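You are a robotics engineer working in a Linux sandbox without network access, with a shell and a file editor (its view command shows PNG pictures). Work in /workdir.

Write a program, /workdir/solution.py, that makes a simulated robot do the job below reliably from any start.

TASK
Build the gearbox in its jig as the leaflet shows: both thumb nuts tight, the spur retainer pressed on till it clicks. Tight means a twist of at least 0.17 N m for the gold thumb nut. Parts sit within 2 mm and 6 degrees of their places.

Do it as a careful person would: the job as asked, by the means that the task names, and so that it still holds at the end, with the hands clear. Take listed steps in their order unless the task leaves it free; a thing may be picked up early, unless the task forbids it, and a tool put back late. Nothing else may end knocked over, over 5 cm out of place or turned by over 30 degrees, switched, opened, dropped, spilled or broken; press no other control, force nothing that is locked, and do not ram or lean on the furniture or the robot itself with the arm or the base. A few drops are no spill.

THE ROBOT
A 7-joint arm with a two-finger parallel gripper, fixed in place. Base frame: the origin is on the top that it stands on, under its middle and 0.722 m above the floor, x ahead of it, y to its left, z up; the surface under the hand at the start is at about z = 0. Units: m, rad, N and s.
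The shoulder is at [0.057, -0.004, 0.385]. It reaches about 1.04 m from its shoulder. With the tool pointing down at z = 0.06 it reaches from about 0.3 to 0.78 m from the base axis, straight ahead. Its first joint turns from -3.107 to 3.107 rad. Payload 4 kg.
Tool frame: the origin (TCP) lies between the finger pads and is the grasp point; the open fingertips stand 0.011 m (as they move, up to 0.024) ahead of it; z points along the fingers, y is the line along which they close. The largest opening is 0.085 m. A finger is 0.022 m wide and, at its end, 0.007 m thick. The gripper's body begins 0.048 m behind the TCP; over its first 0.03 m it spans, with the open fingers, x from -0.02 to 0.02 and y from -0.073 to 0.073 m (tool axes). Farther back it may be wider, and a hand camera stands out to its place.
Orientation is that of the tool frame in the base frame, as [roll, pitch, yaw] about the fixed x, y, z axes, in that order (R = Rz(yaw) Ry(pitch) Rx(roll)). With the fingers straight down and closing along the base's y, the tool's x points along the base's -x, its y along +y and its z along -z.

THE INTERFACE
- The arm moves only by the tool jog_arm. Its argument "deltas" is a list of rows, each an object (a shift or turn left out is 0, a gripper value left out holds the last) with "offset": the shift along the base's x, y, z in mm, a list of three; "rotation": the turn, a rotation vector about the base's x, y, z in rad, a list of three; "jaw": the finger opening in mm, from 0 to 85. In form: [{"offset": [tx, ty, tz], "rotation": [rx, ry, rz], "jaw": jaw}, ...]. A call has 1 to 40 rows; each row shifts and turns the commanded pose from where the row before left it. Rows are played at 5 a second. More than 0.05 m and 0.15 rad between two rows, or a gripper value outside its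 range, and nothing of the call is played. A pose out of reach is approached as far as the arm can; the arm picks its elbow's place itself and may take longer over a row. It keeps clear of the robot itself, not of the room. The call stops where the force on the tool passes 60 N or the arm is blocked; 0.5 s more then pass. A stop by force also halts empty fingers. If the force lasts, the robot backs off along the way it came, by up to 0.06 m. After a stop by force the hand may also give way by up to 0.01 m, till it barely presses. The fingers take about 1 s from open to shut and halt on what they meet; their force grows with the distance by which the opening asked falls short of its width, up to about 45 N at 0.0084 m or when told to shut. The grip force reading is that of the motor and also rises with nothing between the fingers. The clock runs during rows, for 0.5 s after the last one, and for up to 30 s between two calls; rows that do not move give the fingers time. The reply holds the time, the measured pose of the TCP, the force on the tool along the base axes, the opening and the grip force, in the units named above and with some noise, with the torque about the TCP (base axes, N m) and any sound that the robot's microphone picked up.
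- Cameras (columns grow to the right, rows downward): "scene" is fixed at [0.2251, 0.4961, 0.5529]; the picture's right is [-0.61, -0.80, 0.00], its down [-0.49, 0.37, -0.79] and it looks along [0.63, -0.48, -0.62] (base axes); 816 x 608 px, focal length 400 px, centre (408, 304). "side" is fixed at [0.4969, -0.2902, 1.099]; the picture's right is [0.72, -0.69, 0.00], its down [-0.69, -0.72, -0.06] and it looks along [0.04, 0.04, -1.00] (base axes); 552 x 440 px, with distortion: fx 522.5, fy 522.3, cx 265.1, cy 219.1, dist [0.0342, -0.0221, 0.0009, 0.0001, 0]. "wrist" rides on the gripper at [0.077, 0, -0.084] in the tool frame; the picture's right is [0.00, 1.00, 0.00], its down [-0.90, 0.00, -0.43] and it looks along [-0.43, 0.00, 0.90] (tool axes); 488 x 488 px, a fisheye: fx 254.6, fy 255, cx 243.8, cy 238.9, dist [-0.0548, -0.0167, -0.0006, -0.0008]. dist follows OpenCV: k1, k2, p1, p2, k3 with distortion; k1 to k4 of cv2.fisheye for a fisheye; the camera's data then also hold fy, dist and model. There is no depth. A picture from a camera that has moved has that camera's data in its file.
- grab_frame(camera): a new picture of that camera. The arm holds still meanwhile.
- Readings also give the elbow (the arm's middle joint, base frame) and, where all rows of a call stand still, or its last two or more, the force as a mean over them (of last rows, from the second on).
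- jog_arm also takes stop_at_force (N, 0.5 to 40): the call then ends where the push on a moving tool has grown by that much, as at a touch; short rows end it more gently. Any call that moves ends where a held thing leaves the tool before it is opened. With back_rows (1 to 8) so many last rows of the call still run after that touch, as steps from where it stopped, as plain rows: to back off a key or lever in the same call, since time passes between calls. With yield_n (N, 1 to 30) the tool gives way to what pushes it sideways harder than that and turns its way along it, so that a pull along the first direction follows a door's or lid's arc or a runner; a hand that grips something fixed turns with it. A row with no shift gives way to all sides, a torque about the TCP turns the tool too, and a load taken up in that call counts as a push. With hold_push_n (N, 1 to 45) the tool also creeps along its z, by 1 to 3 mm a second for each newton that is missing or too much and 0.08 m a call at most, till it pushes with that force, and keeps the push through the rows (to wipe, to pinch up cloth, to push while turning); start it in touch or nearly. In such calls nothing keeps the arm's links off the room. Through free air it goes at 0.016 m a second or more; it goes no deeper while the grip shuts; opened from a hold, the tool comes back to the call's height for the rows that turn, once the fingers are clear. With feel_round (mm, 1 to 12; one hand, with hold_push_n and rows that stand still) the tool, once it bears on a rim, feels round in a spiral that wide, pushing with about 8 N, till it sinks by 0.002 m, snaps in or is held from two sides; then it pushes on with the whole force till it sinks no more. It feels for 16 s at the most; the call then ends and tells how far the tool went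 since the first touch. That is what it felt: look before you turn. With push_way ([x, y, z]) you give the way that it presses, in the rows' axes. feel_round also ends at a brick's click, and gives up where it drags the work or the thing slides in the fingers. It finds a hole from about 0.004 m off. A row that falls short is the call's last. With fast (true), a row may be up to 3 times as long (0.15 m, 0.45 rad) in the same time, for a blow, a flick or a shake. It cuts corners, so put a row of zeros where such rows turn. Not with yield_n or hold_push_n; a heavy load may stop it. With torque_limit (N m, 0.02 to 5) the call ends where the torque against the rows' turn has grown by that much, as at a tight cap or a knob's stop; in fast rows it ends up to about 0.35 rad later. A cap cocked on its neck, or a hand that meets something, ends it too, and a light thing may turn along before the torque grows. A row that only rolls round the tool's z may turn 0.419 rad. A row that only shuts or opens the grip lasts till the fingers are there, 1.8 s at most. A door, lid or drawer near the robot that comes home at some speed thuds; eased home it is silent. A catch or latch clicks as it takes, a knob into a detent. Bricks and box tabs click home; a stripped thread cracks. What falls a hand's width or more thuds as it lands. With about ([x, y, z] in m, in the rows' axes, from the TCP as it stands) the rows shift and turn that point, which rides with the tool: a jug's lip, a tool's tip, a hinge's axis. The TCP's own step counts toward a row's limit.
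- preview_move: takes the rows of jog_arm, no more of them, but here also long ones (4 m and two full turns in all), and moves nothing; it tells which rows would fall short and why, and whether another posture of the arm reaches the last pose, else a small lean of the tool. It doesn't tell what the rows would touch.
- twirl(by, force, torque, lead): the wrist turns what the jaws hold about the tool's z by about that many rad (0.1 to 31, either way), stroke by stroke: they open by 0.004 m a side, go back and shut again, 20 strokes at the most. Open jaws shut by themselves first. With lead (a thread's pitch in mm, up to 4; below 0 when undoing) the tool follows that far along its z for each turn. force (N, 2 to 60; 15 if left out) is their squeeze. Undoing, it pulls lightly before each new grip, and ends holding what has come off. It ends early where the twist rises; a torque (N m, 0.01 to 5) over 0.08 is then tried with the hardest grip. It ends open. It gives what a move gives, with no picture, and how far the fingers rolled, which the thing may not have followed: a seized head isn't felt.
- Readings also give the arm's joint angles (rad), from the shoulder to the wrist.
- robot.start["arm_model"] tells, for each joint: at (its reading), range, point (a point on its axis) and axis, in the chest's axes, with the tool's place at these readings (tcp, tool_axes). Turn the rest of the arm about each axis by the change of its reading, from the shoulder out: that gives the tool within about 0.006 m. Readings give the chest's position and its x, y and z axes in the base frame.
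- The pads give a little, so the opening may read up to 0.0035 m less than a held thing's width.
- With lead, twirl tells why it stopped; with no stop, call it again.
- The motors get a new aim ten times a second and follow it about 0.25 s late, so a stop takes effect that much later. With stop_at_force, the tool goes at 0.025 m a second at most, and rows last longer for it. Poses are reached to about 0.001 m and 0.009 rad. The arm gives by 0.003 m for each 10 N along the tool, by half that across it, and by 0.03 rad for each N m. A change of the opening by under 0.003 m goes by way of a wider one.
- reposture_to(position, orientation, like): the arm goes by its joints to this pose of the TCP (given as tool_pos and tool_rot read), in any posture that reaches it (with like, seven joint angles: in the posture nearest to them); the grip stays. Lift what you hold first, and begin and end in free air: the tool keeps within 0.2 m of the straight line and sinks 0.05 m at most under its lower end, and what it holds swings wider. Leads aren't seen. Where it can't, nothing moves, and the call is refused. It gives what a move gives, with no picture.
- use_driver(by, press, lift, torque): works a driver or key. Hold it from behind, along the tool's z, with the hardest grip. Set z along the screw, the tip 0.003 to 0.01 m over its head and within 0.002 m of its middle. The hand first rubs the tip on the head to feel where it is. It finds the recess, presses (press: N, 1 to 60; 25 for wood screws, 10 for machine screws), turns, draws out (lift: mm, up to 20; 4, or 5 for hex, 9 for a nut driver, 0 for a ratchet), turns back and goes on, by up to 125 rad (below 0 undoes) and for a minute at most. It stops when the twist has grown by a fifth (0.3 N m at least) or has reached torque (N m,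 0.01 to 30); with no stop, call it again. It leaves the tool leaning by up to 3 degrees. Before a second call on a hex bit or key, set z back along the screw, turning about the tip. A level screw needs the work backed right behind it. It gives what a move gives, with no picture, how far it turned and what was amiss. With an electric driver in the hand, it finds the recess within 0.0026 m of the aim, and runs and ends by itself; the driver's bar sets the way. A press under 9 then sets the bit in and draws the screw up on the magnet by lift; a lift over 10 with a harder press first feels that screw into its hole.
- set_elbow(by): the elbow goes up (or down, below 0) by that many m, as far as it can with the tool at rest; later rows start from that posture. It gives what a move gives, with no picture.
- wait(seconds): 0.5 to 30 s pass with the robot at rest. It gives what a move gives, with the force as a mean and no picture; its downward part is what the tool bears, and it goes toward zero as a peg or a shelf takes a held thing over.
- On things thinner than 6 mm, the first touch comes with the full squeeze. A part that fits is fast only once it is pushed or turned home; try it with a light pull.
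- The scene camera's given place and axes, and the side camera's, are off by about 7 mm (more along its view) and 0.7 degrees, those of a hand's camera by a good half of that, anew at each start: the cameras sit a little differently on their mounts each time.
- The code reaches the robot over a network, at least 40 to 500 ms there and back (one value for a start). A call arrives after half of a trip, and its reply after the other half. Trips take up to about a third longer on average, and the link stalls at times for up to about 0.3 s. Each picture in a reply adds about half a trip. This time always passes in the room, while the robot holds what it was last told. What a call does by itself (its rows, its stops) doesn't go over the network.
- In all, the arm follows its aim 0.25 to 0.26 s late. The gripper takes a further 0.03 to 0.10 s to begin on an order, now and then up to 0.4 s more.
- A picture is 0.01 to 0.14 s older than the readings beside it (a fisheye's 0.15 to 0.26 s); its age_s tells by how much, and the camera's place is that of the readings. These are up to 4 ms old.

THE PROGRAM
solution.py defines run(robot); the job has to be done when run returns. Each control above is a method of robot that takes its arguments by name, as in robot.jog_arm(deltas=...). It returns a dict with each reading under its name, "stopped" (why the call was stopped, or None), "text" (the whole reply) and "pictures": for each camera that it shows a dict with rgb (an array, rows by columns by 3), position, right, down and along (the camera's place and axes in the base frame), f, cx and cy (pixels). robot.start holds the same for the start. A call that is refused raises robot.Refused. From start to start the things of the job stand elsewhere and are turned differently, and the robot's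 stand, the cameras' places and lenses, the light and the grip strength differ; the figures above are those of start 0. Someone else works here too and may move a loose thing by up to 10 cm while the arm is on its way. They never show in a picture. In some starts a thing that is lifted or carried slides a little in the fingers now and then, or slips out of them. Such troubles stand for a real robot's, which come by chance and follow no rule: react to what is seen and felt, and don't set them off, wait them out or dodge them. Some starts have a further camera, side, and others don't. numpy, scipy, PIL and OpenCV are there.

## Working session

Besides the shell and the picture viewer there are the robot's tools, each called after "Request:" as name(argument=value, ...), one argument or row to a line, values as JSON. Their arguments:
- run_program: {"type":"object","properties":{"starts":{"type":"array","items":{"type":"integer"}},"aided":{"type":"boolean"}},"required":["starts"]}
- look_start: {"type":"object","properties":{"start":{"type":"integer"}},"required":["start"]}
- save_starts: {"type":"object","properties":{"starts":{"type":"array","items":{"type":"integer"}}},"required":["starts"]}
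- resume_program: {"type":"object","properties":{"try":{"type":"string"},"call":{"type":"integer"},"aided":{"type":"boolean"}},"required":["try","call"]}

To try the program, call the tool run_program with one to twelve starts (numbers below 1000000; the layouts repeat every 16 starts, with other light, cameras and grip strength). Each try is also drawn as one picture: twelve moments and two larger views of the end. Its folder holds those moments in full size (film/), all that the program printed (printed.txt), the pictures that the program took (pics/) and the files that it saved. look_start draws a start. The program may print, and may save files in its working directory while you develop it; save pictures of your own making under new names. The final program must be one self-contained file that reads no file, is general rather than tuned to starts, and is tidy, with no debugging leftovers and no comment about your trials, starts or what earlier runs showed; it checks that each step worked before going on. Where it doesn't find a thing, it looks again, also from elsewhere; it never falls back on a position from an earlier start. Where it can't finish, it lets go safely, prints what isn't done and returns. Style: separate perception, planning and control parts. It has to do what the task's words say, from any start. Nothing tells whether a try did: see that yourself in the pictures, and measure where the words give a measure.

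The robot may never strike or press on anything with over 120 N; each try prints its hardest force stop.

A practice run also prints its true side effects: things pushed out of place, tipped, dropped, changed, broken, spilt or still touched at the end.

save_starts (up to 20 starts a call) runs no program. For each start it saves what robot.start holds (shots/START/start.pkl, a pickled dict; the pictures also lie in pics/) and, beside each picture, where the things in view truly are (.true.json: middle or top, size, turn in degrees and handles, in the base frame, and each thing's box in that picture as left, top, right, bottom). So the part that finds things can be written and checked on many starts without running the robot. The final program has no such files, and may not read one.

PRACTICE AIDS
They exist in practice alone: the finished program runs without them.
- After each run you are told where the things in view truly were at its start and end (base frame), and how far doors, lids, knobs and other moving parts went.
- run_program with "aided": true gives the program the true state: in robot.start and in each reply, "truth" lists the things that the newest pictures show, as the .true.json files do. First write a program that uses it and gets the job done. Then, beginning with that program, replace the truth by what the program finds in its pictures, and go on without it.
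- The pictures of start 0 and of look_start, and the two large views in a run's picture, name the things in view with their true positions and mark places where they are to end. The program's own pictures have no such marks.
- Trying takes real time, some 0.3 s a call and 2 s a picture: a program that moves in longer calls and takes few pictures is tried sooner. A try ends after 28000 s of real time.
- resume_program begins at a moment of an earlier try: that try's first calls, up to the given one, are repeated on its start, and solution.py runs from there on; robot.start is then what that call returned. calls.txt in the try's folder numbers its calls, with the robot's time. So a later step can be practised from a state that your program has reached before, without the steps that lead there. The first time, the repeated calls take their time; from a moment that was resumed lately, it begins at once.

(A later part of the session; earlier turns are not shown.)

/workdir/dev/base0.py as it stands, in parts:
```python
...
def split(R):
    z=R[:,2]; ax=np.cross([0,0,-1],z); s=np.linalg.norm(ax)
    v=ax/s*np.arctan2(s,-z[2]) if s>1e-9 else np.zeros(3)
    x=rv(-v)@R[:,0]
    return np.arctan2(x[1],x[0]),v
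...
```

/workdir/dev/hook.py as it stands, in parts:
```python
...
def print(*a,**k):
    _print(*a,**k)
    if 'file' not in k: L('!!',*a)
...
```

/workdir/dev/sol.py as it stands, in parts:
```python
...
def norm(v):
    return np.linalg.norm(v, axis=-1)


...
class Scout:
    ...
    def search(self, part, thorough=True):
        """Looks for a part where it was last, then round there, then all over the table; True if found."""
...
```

```bash
cd /workdir; ls; ls tmp | tail -30; cat src/r_scout.py
```

```text
dev
pics
runs
shots
solution.py
src
start0
tmp
t68.py
t69.py
t7.py
t70.py
t71.py
t72.py
t73.py
t74.py
t75.py
t76.py
t8.py
t80.py
t81.py
t82.py
t83.py
t84.py
t85.py
t86.py
t87.py
t9.py
t90.py
t91.py
t92.py
t93.py
tab.py
traces.pkl
worlds.pkl
worlds2.pkl
wrist0.png
wrist1.png
# ======================================================================================
# Control: looking round
# ======================================================================================

SEARCH_ORDER = (COVER, SPUR, SLIPPER, BLUE_BEARING, RED_BEARING, RETAINER, NUT, DIFF, SHAFT, CASE, IDLER, PIN)
HIGH_SURVEY = ((0, 110), (270, 110), (270, -130), (0, -130), (-270, -130), (-270, 110))     # in the jig's frame
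LOW_SURVEY = [(x * side, y) for y, side in ((140, 1), (-30, -1), (-200, 1)) for x in (-330, -110, 110, 330)]
WIDE_SURVEY = ((500, 60), (300, -300), (-100, -300), (-500, -300), (-800, -300), (-800, 60), (-500, 60))


class Scout:
    """Takes the hand camera to where it can see, and keeps the bench up to date."""

    def __init__(self, arm, bench):
        self.arm, self.bench = arm, bench
        self.floor = CEILING - 10       # the hand stays over what isn't mapped yet
        self.overview = []
        self.pairs, self.surveyed = [], []      # stereo pictures, and the places that they look at
        self.gearbox_views = []         # taken since the gearbox was last touched

    def space(self, without=None):
        wall = [self.bench.jig(BACK_WALL)] if self.bench.jig else []
        return Space(joined([self.bench.cloud(without), *wall]), self.floor, self.arm.shunned)

    def view_from(self, pose):
        """The picture from a tool pose in a list, which is empty if the arm can't go there."""
        try:
            self.arm.travel(pose, self.space())
        except Unreachable:
            return []
        return [self.arm.look()]

    def view(self, target, distance, side=0.0, slant=0.0, taken=()):
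        for _ in range(5):
            pose = plan_view(self.space(), target, distance, self.arm.joints[6], side, slant, taken)
            if pose is None:
                break
            if views := self.view_from(pose):
                return views
        return []

    def map_bench(self):
        """Finds the jig, the tall things and the parts, and calibrates the camera."""
        bench = self.bench
        self.arm.line(Pose(at_height(self.arm.aim.p, 335), self.arm.aim.R), step=30)
        bench.jig = self.find_jig()
        self.map_heights([bench.jig([x, y, -JIG_HEIGHT]) for x, y in HIGH_SURVEY])
        self.floor = 50.0
        bench.first_views = self.overview = [first for first, _ in self.pairs] + self.calibrate()
        bench.obstacles = find_obstacles(self.pairs)
        self.take_stock()
        self.floor = 0.0

    def find_jig(self):
        share, _, jig = spot_jig(self.arm.look())
        ahead = bearing_of(self.arm.tool.p - SHOULDER)
        bearings = sorted(np.radians([-80, -48, -16, 16, 48, 80]), key=lambda bearing: abs(bearing - ahead))
        for lean, bearing in itertools.product((0.2, 0.6), bearings):
            if share > 0.7:
                break
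            place = at_height(SHOULDER + rot(bearing * UP) @ X * 400, 335)
            for view in self.view_from(Pose(place, attitude(bearing, lean))):
                share, jig = max((share, jig), spot_jig(view)[::2], key=lambda found: found[0])
        if share < 0.45:
            raise Trouble("the jig was not found")
        return jig

    def map_heights(self, places):
        """Finds the tall things round some places from pairs of pictures."""
        for place in places:
            for first in self.view(place, 410):
                aside = first.tool.R[:, 1]
                self.arm.shift(aside * np.copysign(40, aside @ (first.tool.p - SHOULDER)))
                self.pairs.append((first, self.arm.look()))
        self.surveyed += places
        self.bench.obstacles = find_obstacles(self.pairs)

    def calibrate(self):
        """Fits the camera's mount to pictures of the jig's outline from several sides, and gives those pictures."""
        jig, traces = self.bench.jig, []
        for skew in (0.0, 0.7):
            for turn, height, side in ((-1.6, 180, 60), (-1.6, 85, 0), (0, 85, -30), (0, 180, -60),
                                       (1.6, 85, 30), (1.6, 180, 0)):
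                axes = attitude(bearing_of(jig.p - SHOULDER) + turn + skew)
                pose = Pose(jig.p + height * UP + axes @ [-55, side, 0], axes)
                if self.space().room(pose, hand_boxes(OPEN)) > 12:
                    for view in self.view_from(pose):
                        share, pixels, _ = spot_jig(view, jig)
                        traces += [(view, pixels)] * bool(share > 0.4)
            if len(traces) >= 5:
                mount, jig, misfit = calibrate(self.arm.camera, traces, jig)
                if misfit < 0.3:
                    self.arm.camera.remount(mount)
                    self.bench.jig = self.bench.gearbox = jig
                    return [view for view, _ in traces]
        raise Trouble("the camera could not be calibrated on the jig")

    def take_stock(self):
        bench, doubtful = self.bench, []
        mosaic = Mosaic(self.overview, bench.obstacles, bench.jig.p, 540)
        bench.add_fixture(bench.jig, JIG_PLATE, JIG_CLOUD)
        if rack := find_rack(mosaic, self.overview, bench.jig):
            bench.add_fixture(rack, RACK_PLATE, RACK_CLOUD)
        for part in sorted(bench.parts, key=lambda part: SEARCH_ORDER.index(part.kind)):
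            for sighting in bench.sightings(part, mosaic, self.overview)[:1]:
                part.pose, part.score = sighting.pose, sighting.score
            if part.score < LIKELY or part.pose.tilt > 0.05 or part.kind.colour not in HUES:
                doubtful.append(part)
        for part in doubtful:
            self.search(part, thorough=False)
        things = joined([bench.fixtures, at_height(ROBOT_STAND / 3, 0), *(part.cloud for part in bench.others())])
        bench.bare_table = joined([find_bare_table(mosaic, things), [at_height(p.middle, 0) for p in bench.others()]])

    def inspect(self, part, guess):
        """Looks at a place from two or three sides; True if the part is there, which then has its pose."""
        target, distance = guess.middle, 130 + 0.8 * part.kind.radius
        inward = bearing_of(SHOULDER - target)
        if distances(target, self.surveyed) > 220:
            self.map_heights([target, target + 80 * rot(inward * UP) @ X])
        part.pose = guess.pose
        views = self.view(target, distance)
        for side in (inward + 0.9, inward - 1.2):
            views += self.view(target, distance, side, 0.6, views)
            if len(views) < 2:
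                continue
            fit = self.bench.best_fit(part, guess, views, 10)
            if fit.score > FAINT and norm((fit.middle - target)[:2]) > 8:
                fit = self.bench.best_fit(part, fit, views, 10)
            fit.score = min(fit.score, self.bench.distinctness(fit, views) + 0.11)
            fit = best_of([fit, *self.bench.fits_in_place(part, target, views)])
            if fit.score > CERTAIN or fit.score < 0.15:
                break
        if len(views) < 2 or fit.score < LIKELY:
            part.pose, part.score = None, 0.0
            return False
        part.pose, part.score = fit.pose, fit.score
        return True

    def sweeps(self, near, thorough):
        """Ever more pictures of the table: sets of views with the middle and half the size of what they cover."""
        jig = self.bench.jig
        if near is not None and thorough:
            views = self.view(near, 280) + self.view(near, 260, bearing_of(SHOULDER - near) + 1.2, 0.5)
            yield views or self.overview, near, 240
        yield self.overview, jig.p, 540
        for distance, slant in ((250, 0.0), (300, 0.45))[:1 + thorough]:
            self.renew_overview([jig([x, y, -JIG_HEIGHT]) for x, y in LOW_SURVEY], distance, slant)
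            yield self.overview, jig.p, 540
        if thorough:
            views = [view for x, y in WIDE_SURVEY for view in self.view(jig([x, y, -JIG_HEIGHT]), 410)]
            yield views or self.overview, jig.p, 950

    def renew_overview(self, places, distance, slant):
        side = self.bench.jig.yaw - 1.5
        self.overview = [view for place in places for view in self.view(place, distance, side, slant)] or self.overview

    def search(self, part, thorough=True):
        """Looks for a part where it was last, then round there, then all over the table; True if found."""
        tried, doubtful = [] if part.pose is None else [part.middle], [Part(part.kind)]
        if tried and part.misses < 3 and self.inspect(part, Part(part.kind, part.pose)):
            return True
        part.pose, part.misses = None, 0
        for count, (views, middle, half) in enumerate(self.sweeps(tried[0] if tried else None, thorough)):
            sightings = self.bench.sightings(part, Mosaic(views, self.bench.obstacles, middle, half), views)
            untried = (fit for fit in sightings if all(norm(fit.middle - place) > 8 for place in tried))
            for guess in itertools.islice(untried, 3):
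                tried.append(guess.middle)
                if self.inspect(part, guess) and (part.kind.colour in HUES or part.score > CERTAIN):
                    return True
                doubtful.append(Part(part.kind, part.pose, part.score))
                part.pose = None
            if count >= 2 and best_of(doubtful).score:
                break
        part.pose, part.score = best_of(doubtful).pose, best_of(doubtful).score
        return part.pose is not None

    def refit(self, part, views, reach, least=LIKELY):
        """Measures a part anew near its place; False, and no change, if it isn't seen there."""
        fit = fit_anew(part, views, reach, self.bench.neighbours(part, part.middle))
        if fit.score > least and part.pose.tilt < 0.05:
            part.pose = fit.pose
        return fit.score > least

    def confirm(self, part):
        """Measures a part and its loose neighbours from where the hand is."""
        views = [self.arm.look()]
        for other in self.bench.neighbours(part, part.middle):
            if other not in self.bench.built and other.kind.colour in HUES:
                self.refit(other, views, 4)
        return self.refit(part, views, 6, 0.24)

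    def view_gearbox(self, count):
        """Measures the gearbox, which is to have so many parts in it, from the side and from above."""
        target = self.bench.gearbox([0, 0, STEPS[count - 1].z])
        if norm(self.arm.tool.p - target) < 160:
            views = [self.arm.look()]
        else:
            views = self.view(target, 160, bearing_of(SHOULDER - target) + 0.9, 0.5)
        views += self.view(target, 150, taken=views)
        if not (views and self.bench.fit_gearbox(count, views)):
            raise Trouble("the gearbox does not look as it should")
        self.gearbox_views = views

    def measure_place(self, step):
        """Where exactly a step's part belongs, provided that the earlier steps still hold."""
        bench, count = self.bench, STEPS.index(step)
        if count and not self.gearbox_views and not bench.is_buried():
            self.view_gearbox(count)
            bench.review_built(self.gearbox_views)
            if len(bench.built) < count:
                raise Trouble(f"the {STEPS[len(bench.built)].kind.name} has come out of its place")
        return bench.fit_place(step, self.gearbox_views)

    def check_seated(self, part):
        """Looks whether the part that was just put in has stayed there."""
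        part.score, part.disturbed, count = 0.0, True, len(self.bench.built)
        self.view_gearbox(count + 1)
        if not (self.refit(part, self.gearbox_views, 2, FAINT)
                and self.bench.fit_on_station(part, part.pose, count, self.gearbox_views).score):
            raise Trouble("it is not seen in its place")
        part.score = CERTAIN
```

```bash
cd /workdir; cat dev/build.sh; cat tmp/ed.py; diff -r src tmp/src_028 && echo same
```

```text
#!/bin/bash
# usage: build.sh [extra files appended]
cd /workdir; cat src/[a-y]_*.py > dev/sol.py; cat dev/sol.py "$@" > solution.py; python3 -c "import ast;ast.parse(open('solution.py').read())"
import sys
def sub(f,a,b,n=1):
    s=open('/workdir/'+f).read(); assert s.count(a)==n,(f,a[:60],s.count(a)); open('/workdir/'+f,'w').write(s.replace(a,b))
def cut(f,a,b,new):
    s=open('/workdir/'+f).read(); assert s.count(a)==1,(f,a,s.count(a)); i=s.index(a); j=s.index(b,i) if b else len(s)
    open('/workdir/'+f,'w').write(s[:i]+new+s[j:])
same
```

```bash
cd /workdir; cat src/x_job.py; grep -n "handled" src/*.py
```

```text
# ======================================================================================
# The job
# ======================================================================================


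def run(robot):
    arm, bench = Arm(robot), Bench(step.kind for step in STEPS)
    scout = Scout(arm, bench)
    fitter = Fitter(arm, bench, scout)
    try:
        scout.map_bench()
        fitter.build()
        print("The gearbox is built.")
    except Trouble as trouble:
        missing = ", ".join(step.kind.name for step in STEPS[len(bench.built):])
        print(f"Stopped because {trouble}. Not built in: {missing}.")
    with suppress(Trouble):
        arm.shift(60 * UP)
src/e_fit.py:14:    handled: bool = False       # it has left the place where it stood at first
src/g_survey.py:246:        return either_way_up(fit, views) if kind is COVER and part.handled else fit
src/g_survey.py:301:        if part.handled and (earlier := nearest_views(self.first_views, fit.middle, 3)):
src/t_fitter.py:113:        part.handled, part.misses = True, 0
```

```bash
cd /workdir; cat src/t_fitter.py
```

```text
# ======================================================================================
# Control: handling the parts
# ======================================================================================

NUT_PITCH = 1.0
# Squeeze and torque for each round of strokes; less torque once the pads are found to slip.
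NUT_ROUNDS = [(20, 0.25)] * 2 + [(45, 0.25)] + [(45, 0.21)] * 2 + [(45, 0.19)] * 2
STROKE_END = 2.75       # strokes begun nearer to the wrist joint's end drag the hand aside
LIGHT_PUSH, RETAINER_PUSH = 9.0, 30.0
HOVER = 20.0            # how far a part is carried over what it is to go onto


class Fitter:
    """Fetches the parts and builds them in."""

    def __init__(self, arm, bench, scout):
        self.arm, self.bench, self.scout = arm, bench, scout
        self.part = self.grip = None    # what is in the hand

    @property
    def held_pose(self):
        return self.arm.tool @ self.grip.pose.inverse()

    def build(self):
        """Does the steps of the leaflet, trying again where something goes wrong."""
        patience = dict.fromkeys(STEPS, 12.0)
        while len(self.bench.built) < len(STEPS):
            step = STEPS[len(self.bench.built)]
            if patience[step] <= 0:
                raise Trouble(f"the {step.kind.name} could not be built in")
            patience[step] -= self.attempt(step)

    def attempt(self, step):
        """One go at a step; gives how much patience it has cost."""
        part = self.choose(step.kind)
        try:
            if part.score < LIKELY and not self.scout.search(part):
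                part.disturbed = True
                raise Lost("it was not found")
            if self.advance(part, step):
                self.bench.built.append(part)
                self.arm.shunned.clear()
                self.arm.heard_click = False
            return 0.5
        except Trouble as trouble:
            print(f"{step.kind.name}: {trouble}")
            part.setbacks += 1
            self.empty_hand()
            return trouble.cost

    def choose(self, kind):
        """The handiest loose part of a kind."""
        def bother(part):
            if part.pose is None:
                return 3000
            hemmed_in = distances(part.cloud, self.bench.cloud(part)).min() < 5
            return norm(part.middle - self.bench.jig.p) + 1000 * (hemmed_in + part.setbacks // 2)

        return min((part for part in self.bench.parts if part.kind is kind and part not in self.bench.built),
                   key=lambda part: (not part.disturbed, bother(part)))

    def advance(self, part, step):
        """Works on a part; True if it is then built in, False if it has only been made handier."""
        place, over = self.scout.measure_place(step), np.inf
        if not is_in_place(part, place, step.proud):
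            transfer = self.fetch(part, place)
            if not transfer.building:
                self.lift()
                self.set_down([transfer.goal])
                return False
            over = self.seat(step, transfer.goal)
            self.scout.check_seated(part)
        home = Pose(at_height(part.pose.p, place.p[2]), place.R)
        if step.kind is NUT:
            self.tighten(part, home)
        if step.proud or over > SEATED:
            self.press_home(part, home)
        return True

    def fetch(self, wanted, place):
        """Picks up a part, or one that is in its way; gives the plan for it."""
        arm, scout = self.arm, self.scout
        for _ in range(4):
            transfer = plan_move(self.bench, scout.space, wanted, place, arm.tool)
            if transfer is None:
                break
            part, hold, hand = transfer.part, transfer.grip.hold, transfer.source @ transfer.grip.pose
            part.pose = transfer.source
            arm.jaw(hold.opening)
            arm.travel(hand.shifted(-STANDOFF * hand.axis), scout.space())
            if not scout.confirm(part):
                part.score = 0.0
                scout.search(part)
                raise Trouble(f"the {part.kind.name} is not where it was seen")
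            hand = part.pose @ transfer.grip.pose
            if grip_penalty(scout.space(part), hand, hold, -hand.axis) < np.inf:
                self.take(part, hold, hand)
                return transfer
        arm.shunned.clear()
        wanted.score, wanted.misses = 0.0, wanted.misses + 1
        raise Trouble("there is no room to take hold of it")

    def take(self, part, hold, hand):
        arm, standoff = self.arm, self.arm.aim
        reached = arm.creep(hand) or arm.tool.is_near(hand, 1.5, 0.05)
        if not (reached and arm.grasp(hold)):
            part.score, part.disturbed, part.misses = 0.0, True, part.misses + 1
            arm.shunned += [] if reached else [hand]
            arm.jaw(hold.opening)
            arm.line(standoff)
            raise Trouble("the fingers did not get hold of it" if reached else "the hand met something on the way")
        self.part, self.grip = part, closed_grip(hold, part.pose.inverse() @ arm.tool)
        part.handled, part.misses = True, 0

    def lift(self):
        """Draws the part that was just taken clear of what is round it."""
        arm, part, grip = self.arm, self.part, self.grip
        space, boxes = self.scout.space(part), np.array([*hand_boxes(grip.hold.width), *load_boxes(part.kind, grip)])

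        def room(way):
            hand = arm.aim.shifted(STANDOFF * way)
            return posture(hand) is not None, min(space.gaps(hand, boxes).min(), 10)

        over_jig = self.bench.level_at(part.middle)
        way = UP if over_jig and part.pose.tilt < 0.2 else max(UP, -arm.aim.axis, key=room)
        arm.shift(STANDOFF * way, step=12)
        if over_jig and space.gaps(arm.aim, boxes).min() < 1:       # still on a shaft
            arm.shift(STANDOFF * UP, step=12)

    def carry(self, goal, height):
        """Brings the held part to a height over a pose; False if a long part has swung far in the fingers."""
        arm, part, grip = self.arm, self.part, self.grip
        arm.travel((goal @ grip.pose).shifted(height * UP), self.scout.space(part), load_boxes(part.kind, grip))
        if part.kind.is_round:
            return True
        fit = fit_held(Part(part.kind, self.held_pose), arm.look(), arm.tool(grip.pinch))
        swing = fit.pose.angle_to(self.held_pose)
        if swing < 0.15:
            self.grip = Grip(grip.hold, fit.pose.inverse() @ arm.tool)
        return swing < 0.15

    def let_go(self):
        arm = self.arm
        self.part.pose, hold = self.held_pose, self.grip.hold
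        self.part = self.grip = None
        arm.jaw(hold.opening - 2)
        arm.shift(STANDOFF * UP, step=12)

    def set_down(self, goals):
        """Leaves the held part on the table in one of the poses."""
        arm, part = self.arm, self.part
        goal = plan_handhold(self.scout.space(part), goals, self.grip, arm.tool, False)[1] or goals[0]
        self.carry(goal, 35)
        arm.touch((goal @ self.grip.pose).shifted(-8 * UP))
        self.let_go()
        part.pose, part.score, part.disturbed = Pose(at_height(part.pose.p, goal.p[2]), goal.R), 0.0, False

    def put_aside(self):
        self.set_down(next(resting_places(self.bench, self.scout.space(self.part), self.part)) or [self.part.pose])

    def empty_hand(self):
        """After a trouble, sets down what is still held or notes where it fell."""
        for _ in range(4):
            if self.part is None or not self.arm.held_width:
                break
            try:
                self.put_aside()
            except Trouble as trouble:
                print(f"{self.part.kind.name}: {trouble}")
        if self.part is not None:
            part, came_from = self.part, self.arm.came_from.p - self.arm.tool.p
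            if self.arm.held_width:
                self.arm.touch(Pose(at_height(self.arm.tool.p, 0), self.arm.tool.R))
            self.let_go()
            part.pose = level_pose(*(part.pose.p + came_from / 2)[:2], 0, part.pose.yaw)
            part.score, part.disturbed, self.scout.gearbox_views = 0.0, True, []

    def line_up(self, step, goal):
        """Brings the part that was just taken right over its place."""
        arm = self.arm
        if is_perched(self.part, goal):
            stud = min(self.held_pose(STUDS), key=lambda hole: hole[2])
            arm.line(arm.aim.turned(wrap(goal.yaw - self.held_pose.yaw) * UP, stud), step=0.3, rest=1)
            return
        self.lift()
        if not self.carry(goal, step.entry + HOVER):
            raise Trouble("it has swung in the fingers")
        arm.creep((goal @ self.grip.pose).shifted((step.entry + 5) * UP), 0.35)

    def seat(self, step, goal):
        """Puts the held part into its place and lets go; gives how far over its place it was felt to stop."""
        self.line_up(step, goal)
        arm, part, hand, self.scout.gearbox_views = self.arm, self.part, goal @ self.grip.pose, []
        self.sink(hand, step.proud)
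        *aside, over = arm.tool.p - hand.p
        missed_thread = step.kind is NUT and over < SEATED
        missed_boss = step.kind is PIN and norm(aside) > 3
        if missed_thread or missed_boss or over > step.guided:
            arm.line(Pose(at_height(arm.aim.p, hand.p[2] + step.entry + HOVER), arm.aim.R), step=5)
            if missed_thread:
                self.put_aside()
                part.pose, part.score = part.pose @ overturned(NUT), CERTAIN
            raise Trouble("it is upside down" if missed_thread else "it did not go into its place")
        self.let_go()
        part.pose = goal.shifted(at_height(np.array(aside) / 2, step.proud * (over > SEATED)))
        return over

    def sink(self, hand, proud):
        """Lowers the held part, feeling for the way in where it catches more than `proud` of its place."""
        arm = self.arm
        arm.touch(hand.shifted(-3 * UP))
        for _ in range(3):
            caught_at = arm.tool.p[2]
            if caught_at - hand.p[2] < proud + SEATED:
                break
            arm.press(LIGHT_PUSH, feel_round=3)
            arm.shift(3 * UP)
            arm.touch(Pose(at_height(arm.tool.p, hand.p[2] - 3), arm.tool.R), 5)
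            if arm.tool.p[2] > caught_at - 1.5:
                break

    def stand_over(self, part, home, grip, opening):
        """Brings the empty hand over a part; gives the tool pose of that grip once the part is home."""
        arm = self.arm
        pose = plan_handhold(self.scout.space(part), spins(home), grip, arm.tool, True)[1]
        if pose is None:
            raise Unreachable("there is no room for the hand over it")
        hand, self.scout.gearbox_views = pose @ grip.pose, []
        arm.jaw(opening)
        if not arm.tool.is_near(hand.shifted(STANDOFF * UP), 15, 0.3):
            arm.travel(hand.shifted(STANDOFF * UP), self.scout.space())
        return hand

    def tighten(self, nut, home):
        """Spins a nut down its stud until it takes the full torque."""
        arm, grip = self.arm, min(grips(NUT), key=lambda option: option[0])[1]
        opening, nut.score = grip.hold.opening, 0.0
        hand = self.stand_over(nut, home, grip, opening)
        for squeeze, torque in NUT_ROUNDS:
            unwinding = min(arm.joints[6] + STROKE_END, 0) * arm.tool.axis
            upright = rot(np.cross(arm.tool.axis, -UP)) @ rot(unwinding) @ arm.tool.R
            if not arm.creep(Pose(hand.p + 3 * UP, upright), 0.8):
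                break
            arm.call("twirl", by=20, force=squeeze, torque=torque, lead=NUT_PITCH)
            if "stopped" in arm.reply["text"]:
                break
        outcome = arm.reply["text"]
        arm.jaw(opening)
        arm.shift(STANDOFF * UP, step=12)
        if "rose to the torque" not in outcome:
            raise Trouble("it did not come tight")

    def press_home(self, part, home):
        """Presses on a part with the fingertips and feels whether it stands at its right height."""
        arm, (top, grip) = self.arm, pressing_grip(part.kind, home, self.bench.cloud(part))
        hand = self.stand_over(part, top, grip, grip.hold.width)
        arm.creep(hand.shifted(10 * UP), 1.0)
        arm.touch(hand.shifted(-4 * UP))
        arm.press(RETAINER_PUSH if part.kind is RETAINER else LIGHT_PUSH)
        if arm.tool.p[2] - hand.p[2] > SEATED:
            arm.press(2 * LIGHT_PUSH, feel_round=2)
        over = arm.tool.p[2] - hand.p[2]
        arm.shift(STANDOFF * UP, step=12)
        part.pose, part.score = home.shifted(over * UP), CERTAIN * (over > -SEATED - 1)
        if over > SEATED or not part.score:
            raise Trouble("it does not stand at its right height")
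        if part.kind is RETAINER and not arm.heard_click:
            raise Trouble("it did not click")
```

```bash
cd /workdir; sed -n 225,345p src/g_survey.py; grep -n "^CERTAIN\|^LIKELY\|^FAINT\|CERTAIN, \|LIKELY, " src/*.py
```

```text
    def likeliest(self, fits, part):
        """The best fit that the other things allow; if there is none, one with a score of 0."""
        ranked = sorted(fits, key=lambda fit: -fit.score)
        return next((fit for fit in ranked if self.allows(fit, part)), Part(part.kind, ranked[0].pose))

    def best_fit(self, part, guess, views, reach):
        """The part's best pose near a guess, standing or not."""
        kind, place = part.kind, guess.middle
        blockers = self.neighbours(part, place)
        levels = self.levels_under(part, place) if part.disturbed else [0]
        fits = [fit_level(Part(kind, level_pose(*place[:2], z, guess.pose.yaw)), views, reach, blockers)
                for z in levels]
        if guess.pose.tilt > 0.05:
            unchanged = fit_level(guess, views, reach, blockers)
            fits.append(Part(kind, unchanged.pose, unchanged.score * (1.12 if guess.pose.tilt > 1 else 0.96)))
        if not kind.is_round:
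            fits.append(fit_askew(best_of(fits), views, blockers))
        elif len(fits) > 1 or part.disturbed or len(kind.rests) > 1 or prominence(fits[0], views) < PLAIN:
            fits += [fit for z in levels for fit in fit_tipped(kind, at_height(place, z), views, reach + 4, blockers)]
        fit = self.likeliest(fits, part)
        return either_way_up(fit, views) if kind is COVER and part.handled else fit

    def fit_on_station(self, part, pose, count, views):
        """A fit of the part as it follows on so many others in the gearbox; a score of 0 if it is just these."""
        fit = refine(Part(part.kind, pose), views, 0.5 * level_freedoms(part.kind), self.neighbours(part, pose.p))
        mere_shadow = part.kind.colour == "black" and prominence(fit, views) < 0.1
        if mere_shadow or count and showing_through(fit, Part(assembly(count), self.gearbox), views) > fit.score:
            fit.score = 0.0
        return fit

    def fits_in_place(self, part, near, views):
        """Fits of the part on the station that is next to be filled, if that is near."""
        step = STEPS[len(self.built)]
        place = self.place_of(step)
        if part.kind is not step.kind or not part.disturbed or norm((place.p - near)[:2]) > 25:
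            return []
        return [self.fit_on_station(part, place.shifted(rise * UP), len(self.built), views)
                for rise in np.arange(0, step.entry + 1, 3)]

    def is_buried(self):
        """Whether the loose cover lies on the gearbox."""
        return any(polygon_distance(self.jig.local(part.cloud), OUTLINE).min() < 0
                   for part in self.others() if part.kind is COVER and part not in self.built)

    def review_built(self, views):
        """Counts the parts as loose again from the first one on that is gone from its station."""
        for count in range(len(self.built) - 1, 0, -1):
            part = self.built[count]
            hidden = any(other.score and other.hides(part.middle[None], part.middle + 1000 * UP)
                         for other in self.others(part) if other not in self.built[:count])
            if not (hidden or part.kind is NUT or self.fit_on_station(part, part.pose, count, views).score > LIKELY):
                part.score = 0.0
                del self.built[count:]

    def leads(self, part, mosaic):
        """Rough poses for the part: where it may lie anyhow, and where its looks alone suggest it."""
        kind, vacant = part.kind, mosaic.vacancy(self.cloud(part))
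        strays = mosaic.strays(vacant) if kind.is_round and (part.disturbed or not kind.colour) else []
        if part.disturbed:
            loose = [other.cloud for other in self.others(part) if other not in self.built]
            vacant = mosaic.vacancy(joined([self.obstacles, *loose]))
        if part.disturbed and kind is PIN:      # no mosaic shows it on the jig, grey on grey
            places = np.mgrid[-100:101:20, -38:39:19, -JIG_HEIGHT:0:JIG_HEIGHT].reshape(3, -1).T
            strays += map(Pose, self.jig(places[polygon_distance(places, OUTLINE) > -7]))
        return strays, mosaic.candidates(kind, vacant)

    def distinctness(self, fit, views):
        """A fit's prominence, less at the screws in the plates' corners, which look like the pin."""
        return prominence(fit, views) - 0.13 * (fit.kind is PIN and distances(fit.middle[:2], self.screws[:, :2]) < 14)

    def credit(self, fit, part, views):
        """A fit's distinctness, less where likenesses abound: on known things, far from them, or there all along."""
        credit = self.distinctness(fit, views)
        if part.kind.colour in HUES:
            return credit
        if part.handled and (earlier := nearest_views(self.first_views, fit.middle, 3)):
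            credit -= max(prominence(refine(fit, earlier, 0.7 * freedoms_of([X, Y])), earlier), 0)
        gap = norm(joined([self.fixtures, *(other.cloud for other in self.others(part))]) - fit.middle).min()
        return credit * np.interp(gap, [6, 15, 90, 250], [0.75, 1, 1, 0.5])

    def sightings(self, part, mosaic, views):
        """Fits of the part at the places of a mosaic that suggest it, the most convincing first."""
        kind, (strays, candidates), found = part.kind, self.leads(part, mosaic), []
        for rank, pose in enumerate(strays + candidates, -len(strays)):
            witnesses = nearest_views(views, pose.p, 3)
            if not witnesses:
                continue
            levels = self.levels_under(part, pose.p) if part.disturbed else [0]
            fits = [fit_level(Part(kind, pose.shifted(z * UP)), witnesses, 11 + kind.radius / 10) for z in levels]
            fit, place = best_of(fits), at_height(pose.p, self.level_at(pose.p))
            may_lie = rank < 0 or rank < 32 and fit.score > 0.12 and (kind.colour or part.disturbed)
            if may_lie and prominence(fit, witnesses) < PLAIN:
                fits += fit_tipped(kind, place, witnesses, 11) if kind.is_round else [fit_askew(fit, witnesses)]
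            if (fit := self.likeliest(fits, part)).score:
                found.append(Part(kind, fit.pose, self.credit(fit, part, witnesses)))
        return sorted((fit for fit in found if fit.score > 0.08), key=lambda fit: -fit.score)


src/g_survey.py:5:FAINT, LIKELY, PLAIN, CERTAIN = 0.18, 0.27, 0.33, 0.4      # scores of a fit
```

```bash
cd /workdir; cat dev/hook.py | head -80; grep -h "inspect" runs/028_start113/log.txt | head -20
```

```text
# ---- dev hook ----
import pickle, time, sys, traceback, functools
np.set_printoptions(precision=1,suppress=True,linewidth=200)
cv2.setNumThreads(1)
class D: f=None; arm=None; truth=[]; n=0; bench=None; pk=None; fitter=None; last=None
def L(*a):
    if D.f is None: D.f=open('log.txt','w')
    print('%6.1f'%(D.arm.reply['t'] if D.arm else 0),*a,file=D.f,flush=True)
def PK(o):
    if D.pk is None: D.pk=open('shots.pkl','wb')
    pickle.dump(o,D.pk); D.pk.flush()
def err(part):
    if part.pose is None: return 'none'
    c=part.pose(part.kind.height/2*UP); T=[t for t in D.truth or [] if t['name']==part.kind.name and 'centre' in t]
    s='%s s%.2f at %s tilt %.0f'%(part.kind.name,part.score,c,np.degrees(part.pose.tilt))
    if not T: return s
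    t=min(T,key=lambda t:norm(np.array(t['centre'])*1000-c))
    return s+' ERR %s ttilt %s'%(c-np.array(t['centre'])*1000,t['tilt'])+('' if part.kind.is_round else ' dyaw %.1f'%np.degrees(wrap(part.pose.yaw-np.radians(t['yaw']))))
def state():
    b=D.bench; f=D.fitter
    return dict(parts=[(p.kind.name,None if p.pose is None else (p.pose.p,p.pose.R),p.score,p.disturbed) for p in b.parts],built=[b.parts.index(p) for p in b.built],
        held=None if f.part is None else (b.parts.index(f.part),0 if f.grip.hold.loose else f.part.kind.holds.index(f.grip.hold),f.grip.pose.p,f.grip.pose.R))
def around(cls,name,after=None,before=None):
    g=globals(); old=g[name] if cls is None else getattr(cls,name)
    def new(*a,**k):
        if before: before(*a,**k)
        r=old(*a,**k)
        if after: after(r,*a,**k)
        return r
    if cls is None: g[name]=new
    else: setattr(cls,name,new)
STD=('stops so far','t:','tool_','force:','torque:','opening','grip_f','joint','elbow','chest','mean force')
class Spy:
    def __init__(s,r): s._r=r; s.start=r.start; s.Refused=r.Refused; s.calls=0
    def __getattr__(s,n):
        def f(**k):
            s.calls+=1
            try: r=getattr(s._r,n)(**k)
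            except s._r.Refused as e: L('  REFUSED',n,k.get('position'),str(e)[:150]); raise
            if n=='grab_frame': D.truth=r.get('truth')
            else:
                x=[l for l in r['text'].split('\n') if l and not l.startswith(STD) and 'changed by as much' not in l]
                if x: L('  >>',n,' / '.join(x).replace('; the commanded pose is now the measured one','')[:260],'F',r['force'],*(['q7 %.2f->%.2f'%(D.arm.joints[6],r['joint angles'][6]),'moved',np.array(r['tool_pos'])*1000-D.arm.tool.p,r['stopped']] if n=='twirl' else []))
                watch(n,r)
                if r['t']>LIMIT and not D.over: D.over=True; raise TimeoutError
            return r
        return f
LIMIT=2600; D.over=False; D.rel=None
def watch(n,r):
    f=D.fitter
    if f is None or f.part is None or not r.get('truth'): D.rel=None; return
    tool=Pose(np.array(r["tool_pos"])*1000,Rotation.from_euler("xyz",r["tool_rot"]).as_matrix())
    T=[t for t in r['truth'] if t['name']==f.part.kind.name and 'centre' in t]
    if not T: return
    t=min(T,key=lambda t:norm(np.array(t['centre'])*1000-tool.p)); rel=tool.local(np.array(t['centre'])*1000)
    if D.rel is None: D.rel=f.grip.pose.local(f.part.kind.height/2*UP)
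    if norm(rel-D.rel)>1.6: L('  SLID',n,'t %.1f'%r['t'],rel-D.rel,'tilt',t['tilt'],'open %.1f'%(r['opening']*1000)); D.rel=rel
def _look(v,arm):
    tag='<'.join(f.name for f in traceback.extract_stack()[::-1] if f.name not in('new','_look','view_from','view','<listcomp>'))[:40]
    PK(dict(n=D.n,png=cv2.imencode('.png',v.rgb)[1],tag=tag,p=v.tool.p,R=v.tool.R,opening=v.opening,truth=D.truth,t=arm.reply['t'],state=state(),call=arm.robot.calls)); v.n=D.n; D.n+=1
around(Arm,'look',_look)
def _init(r,f,arm,bench,scout): D.arm,D.bench,D.fitter=arm,bench,f; PK(dict(pic=arm.robot.start['pictures']['wrist'],start={k:v for k,v in arm.robot.start.items() if k!='pictures'}))
around(Fitter,'__init__',_init)
def _map(r,s):
    b=s.bench; m=s.arm.camera.mount; PK(dict(mount=(m.p,m.R),jig=(b.jig.p,b.jig.R),ob=b.obstacles,fx=b.fixtures,bare=b.bare_table,screws=b.screws)); L('mapped jig',b.jig.p,np.degrees(b.jig.yaw).round(1),'bare',len(b.bare_table),'cpu %.0f'%time.process_time())
around(Scout,'map_bench',_map); around(Scout,'take_stock',None,lambda s:_map(0,s))
around(Scout,'inspect',lambda r,s,p,g:L(' inspect #%d'%(D.n-1),p.kind.name,r,'guess',g.middle,'%.2f'%g.score,'|',err(D.last) if D.last else ''))
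around(Bench,'best_fit',lambda r,*a:setattr(D,'last',r))
around(None,'fit_anew',lambda r,*a:setattr(D,'lvl',r))
around(Scout,'refit',lambda r,s,p,v,reach,*a:L('  refit #%d'%(D.n-1),sys._getframe(2).f_code.co_name,r,err(D.lvl)) if reach!=4 else 0)
around(None,'fit_level',lambda r,*a:setattr(D,'fl',r))
around(Bench,'fit_gearbox',lambda r,b,n,v:L('  gearbox #%d'%(D.n-1),r,len(v),'s%.2f'%D.fl.score,'play',b.jig.local(D.fl.pose.p)[:2],err(Part(CASE,D.fl.pose)).split('tilt 0',1)[-1]))
around(None,'showing_through',lambda r,p,*a:r<p.score-.15 or L('  through %.2f'%r,err(p)))
around(Bench,'fit_place',lambda r,b,s,v:norm(r.p-b.place_of(s).p)<.6 or L('  place shift',r.p-b.place_of(s).p))
around(None,'fit_held',lambda r,p,v,*a:L('  held #%d'%v.n,'swing %.0f'%np.degrees(r.pose.angle_to(p.pose)),'s%.2f'%r.score,err(r).split('ERR')[-1]))
D.step=None
around(Fitter,'attempt',None,lambda f,s:D.step is s or setattr(D,'step',s) or L('=====',STEPS.index(s),s.kind.name,'call',f.arm.robot.calls,'cpu %.0f'%time.process_time()))
around(None,'plan_move',lambda r,b,s,p,*a:r and L(' plan','' if r.part is p else 'OTHER '+r.part.kind.name,'direct',r.building,'w',r.grip.hold.width,'lean %.0f'%np.degrees(r.grip.lean),'tip %.1f'%lowest(r.grip.pose,hand_boxes(r.grip.hold.width))[0],'q',posture(r.source@r.grip.pose)))
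 128.9  inspect #20 differential gear True guess [385.8 665.1  14. ] 0.00 | differential gear s0.57 at [385.7 665.5  21. ] tilt 0 ERR [-0.3 -0.5  0. ] ttilt 0
 141.6  inspect #22 top shaft True guess [135.4 393.5  14. ] 0.00 | top shaft s0.61 at [136.2 393.5  30.8] tilt 0 ERR [ 0.2  0.5 -0.2] ttilt 0
 151.6  inspect #24 gearbox case True guess [142.4 614.2   4.5] 0.00 | gearbox case s0.46 at [142.1 614.2  25.5] tilt 0 ERR [ 0.1  0.2 -0.5] ttilt 0 dyaw -0.1
 159.2  inspect #26 idler gear True guess [249.4 398.9   6. ] 0.00 | idler gear s0.59 at [250.  398.4   6. ] tilt 0 ERR [-0.   0.4  0. ] ttilt 0
 189.7  inspect #29 idler pin True guess [-127.3  256.7   11. ] 0.00 | idler pin s0.28 at [-130.9  255.1    3.8] tilt 90 ERR [-271.9 -238.9   -7.2] ttilt 0
 349.3  inspect #42 idler pin True guess [-131.1  255.     3.8] 0.00 | idler pin s0.30 at [-131.5  255.     3.8] tilt 90 ERR [-272.5 -239.    -7.2] ttilt 0
 388.2  inspect #45 idler pin True guess [-131.7  255.     3.8] 0.00 | idler pin s0.28 at [-132.9  254.6    3.8] tilt 90 ERR [-273.9 -239.4   -7.2] ttilt 0
 433.9  inspect #50 idler pin True guess [-125.5  284.8   11. ] 0.17 | idler pin s0.34 at [-135.7  275.6    3.8] tilt 90 ERR [-276.7 -218.4   -7.2] ttilt 0
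 459.3  inspect #53 idler pin True guess [-132.   280.3    3.8] 0.15 | idler pin s0.34 at [-135.3  274.9    3.8] tilt 90 ERR [-276.3 -219.1   -7.2] ttilt 0
 487.5  inspect #56 idler pin False guess [-93.6 250.8  11. ] 0.15 | idler pin s0.23 at [-94.7 244.1   3.8] tilt 90 ERR [-235.7 -249.9   -7.2] ttilt 0
 505.1  inspect #58 idler pin False guess [135.9 609.9  11. ] 0.22 | idler pin s0.02 at [125.9 612.1  10.7] tilt 0 ERR [-15.1 118.1  -0.3] ttilt 0
 518.7  inspect #60 idler pin False guess [219.3 336.4   3.8] 0.20 | idler pin s0.12 at [234.1 348.7  10.7] tilt 0 ERR [  93.1 -145.3   -0.3] ttilt 0
 550.4  inspect #62 idler pin False guess [-127.3  256.7   11. ] 0.20 | idler pin s0.22 at [-121.7  255.3   10.7] tilt 0 ERR [-262.7 -238.7   -0.3] ttilt 0
 621.1  inspect #76 idler pin True guess [141.6 493.5  11. ] 0.17 | idler pin s0.43 at [141.6 493.3  10.7] tilt 0 ERR [ 0.6 -0.7 -0.3] ttilt 0
```

```bash
cd /workdir; python3 - <<'E'
import re,glob,collections,numpy as np
S=collections.defaultdict(list)
for f in sorted(glob.glob('runs/0[12][5789]_start*/log.txt')+glob.glob('runs/023_start*/log.txt')):
    if not f.split('/')[1][:3] in('017','018','023','025','028'): continue
    for l in open(f):
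        if '=====' in l: break
        m=re.search(r'inspect #\d+ (.*?) (True|False) guess.*\| .* s([\d.]+) at .* ERR \[(.*?)\]',l)
        if m:
            e=np.linalg.norm([float(x) for x in m[4].split()])
            S[m[1]].append((float(m[3]),e,m[2],f.split('/')[1]))
for k,v in S.items():
    good=sorted(x[0] for x in v if x[1]<4); bad=sorted((x[0],x[2],x[3]) for x in v if x[1]>=4)
    print(k,len(good),good[:8],'| false',bad[-4:])
E
```

```text
differential gear 60 [0.39, 0.39, 0.4, 0.4, 0.41, 0.42, 0.42, 0.42] | false [(0.21, 'False', '023_start87')]
top shaft 60 [0.44, 0.5, 0.5, 0.51, 0.51, 0.51, 0.51, 0.52] | false []
gearbox case 60 [0.44, 0.44, 0.46, 0.46, 0.46, 0.46, 0.46, 0.47] | false []
idler gear 60 [0.51, 0.53, 0.54, 0.54, 0.55, 0.55, 0.56, 0.56] | false []
idler pin 59 [0.37, 0.39, 0.4, 0.4, 0.4, 0.41, 0.42, 0.42] | false [(0.28, 'True', '028_start113'), (0.32, 'True', '023_start91'), (0.37, 'True', '023_start81')]
large blue bearing 2 [0.0, 0.0] | false []
spur retainer 2 [0.56, 0.57] | false []
small red bearing 4 [0.53, 0.61, 0.63, 0.67] | false []
```

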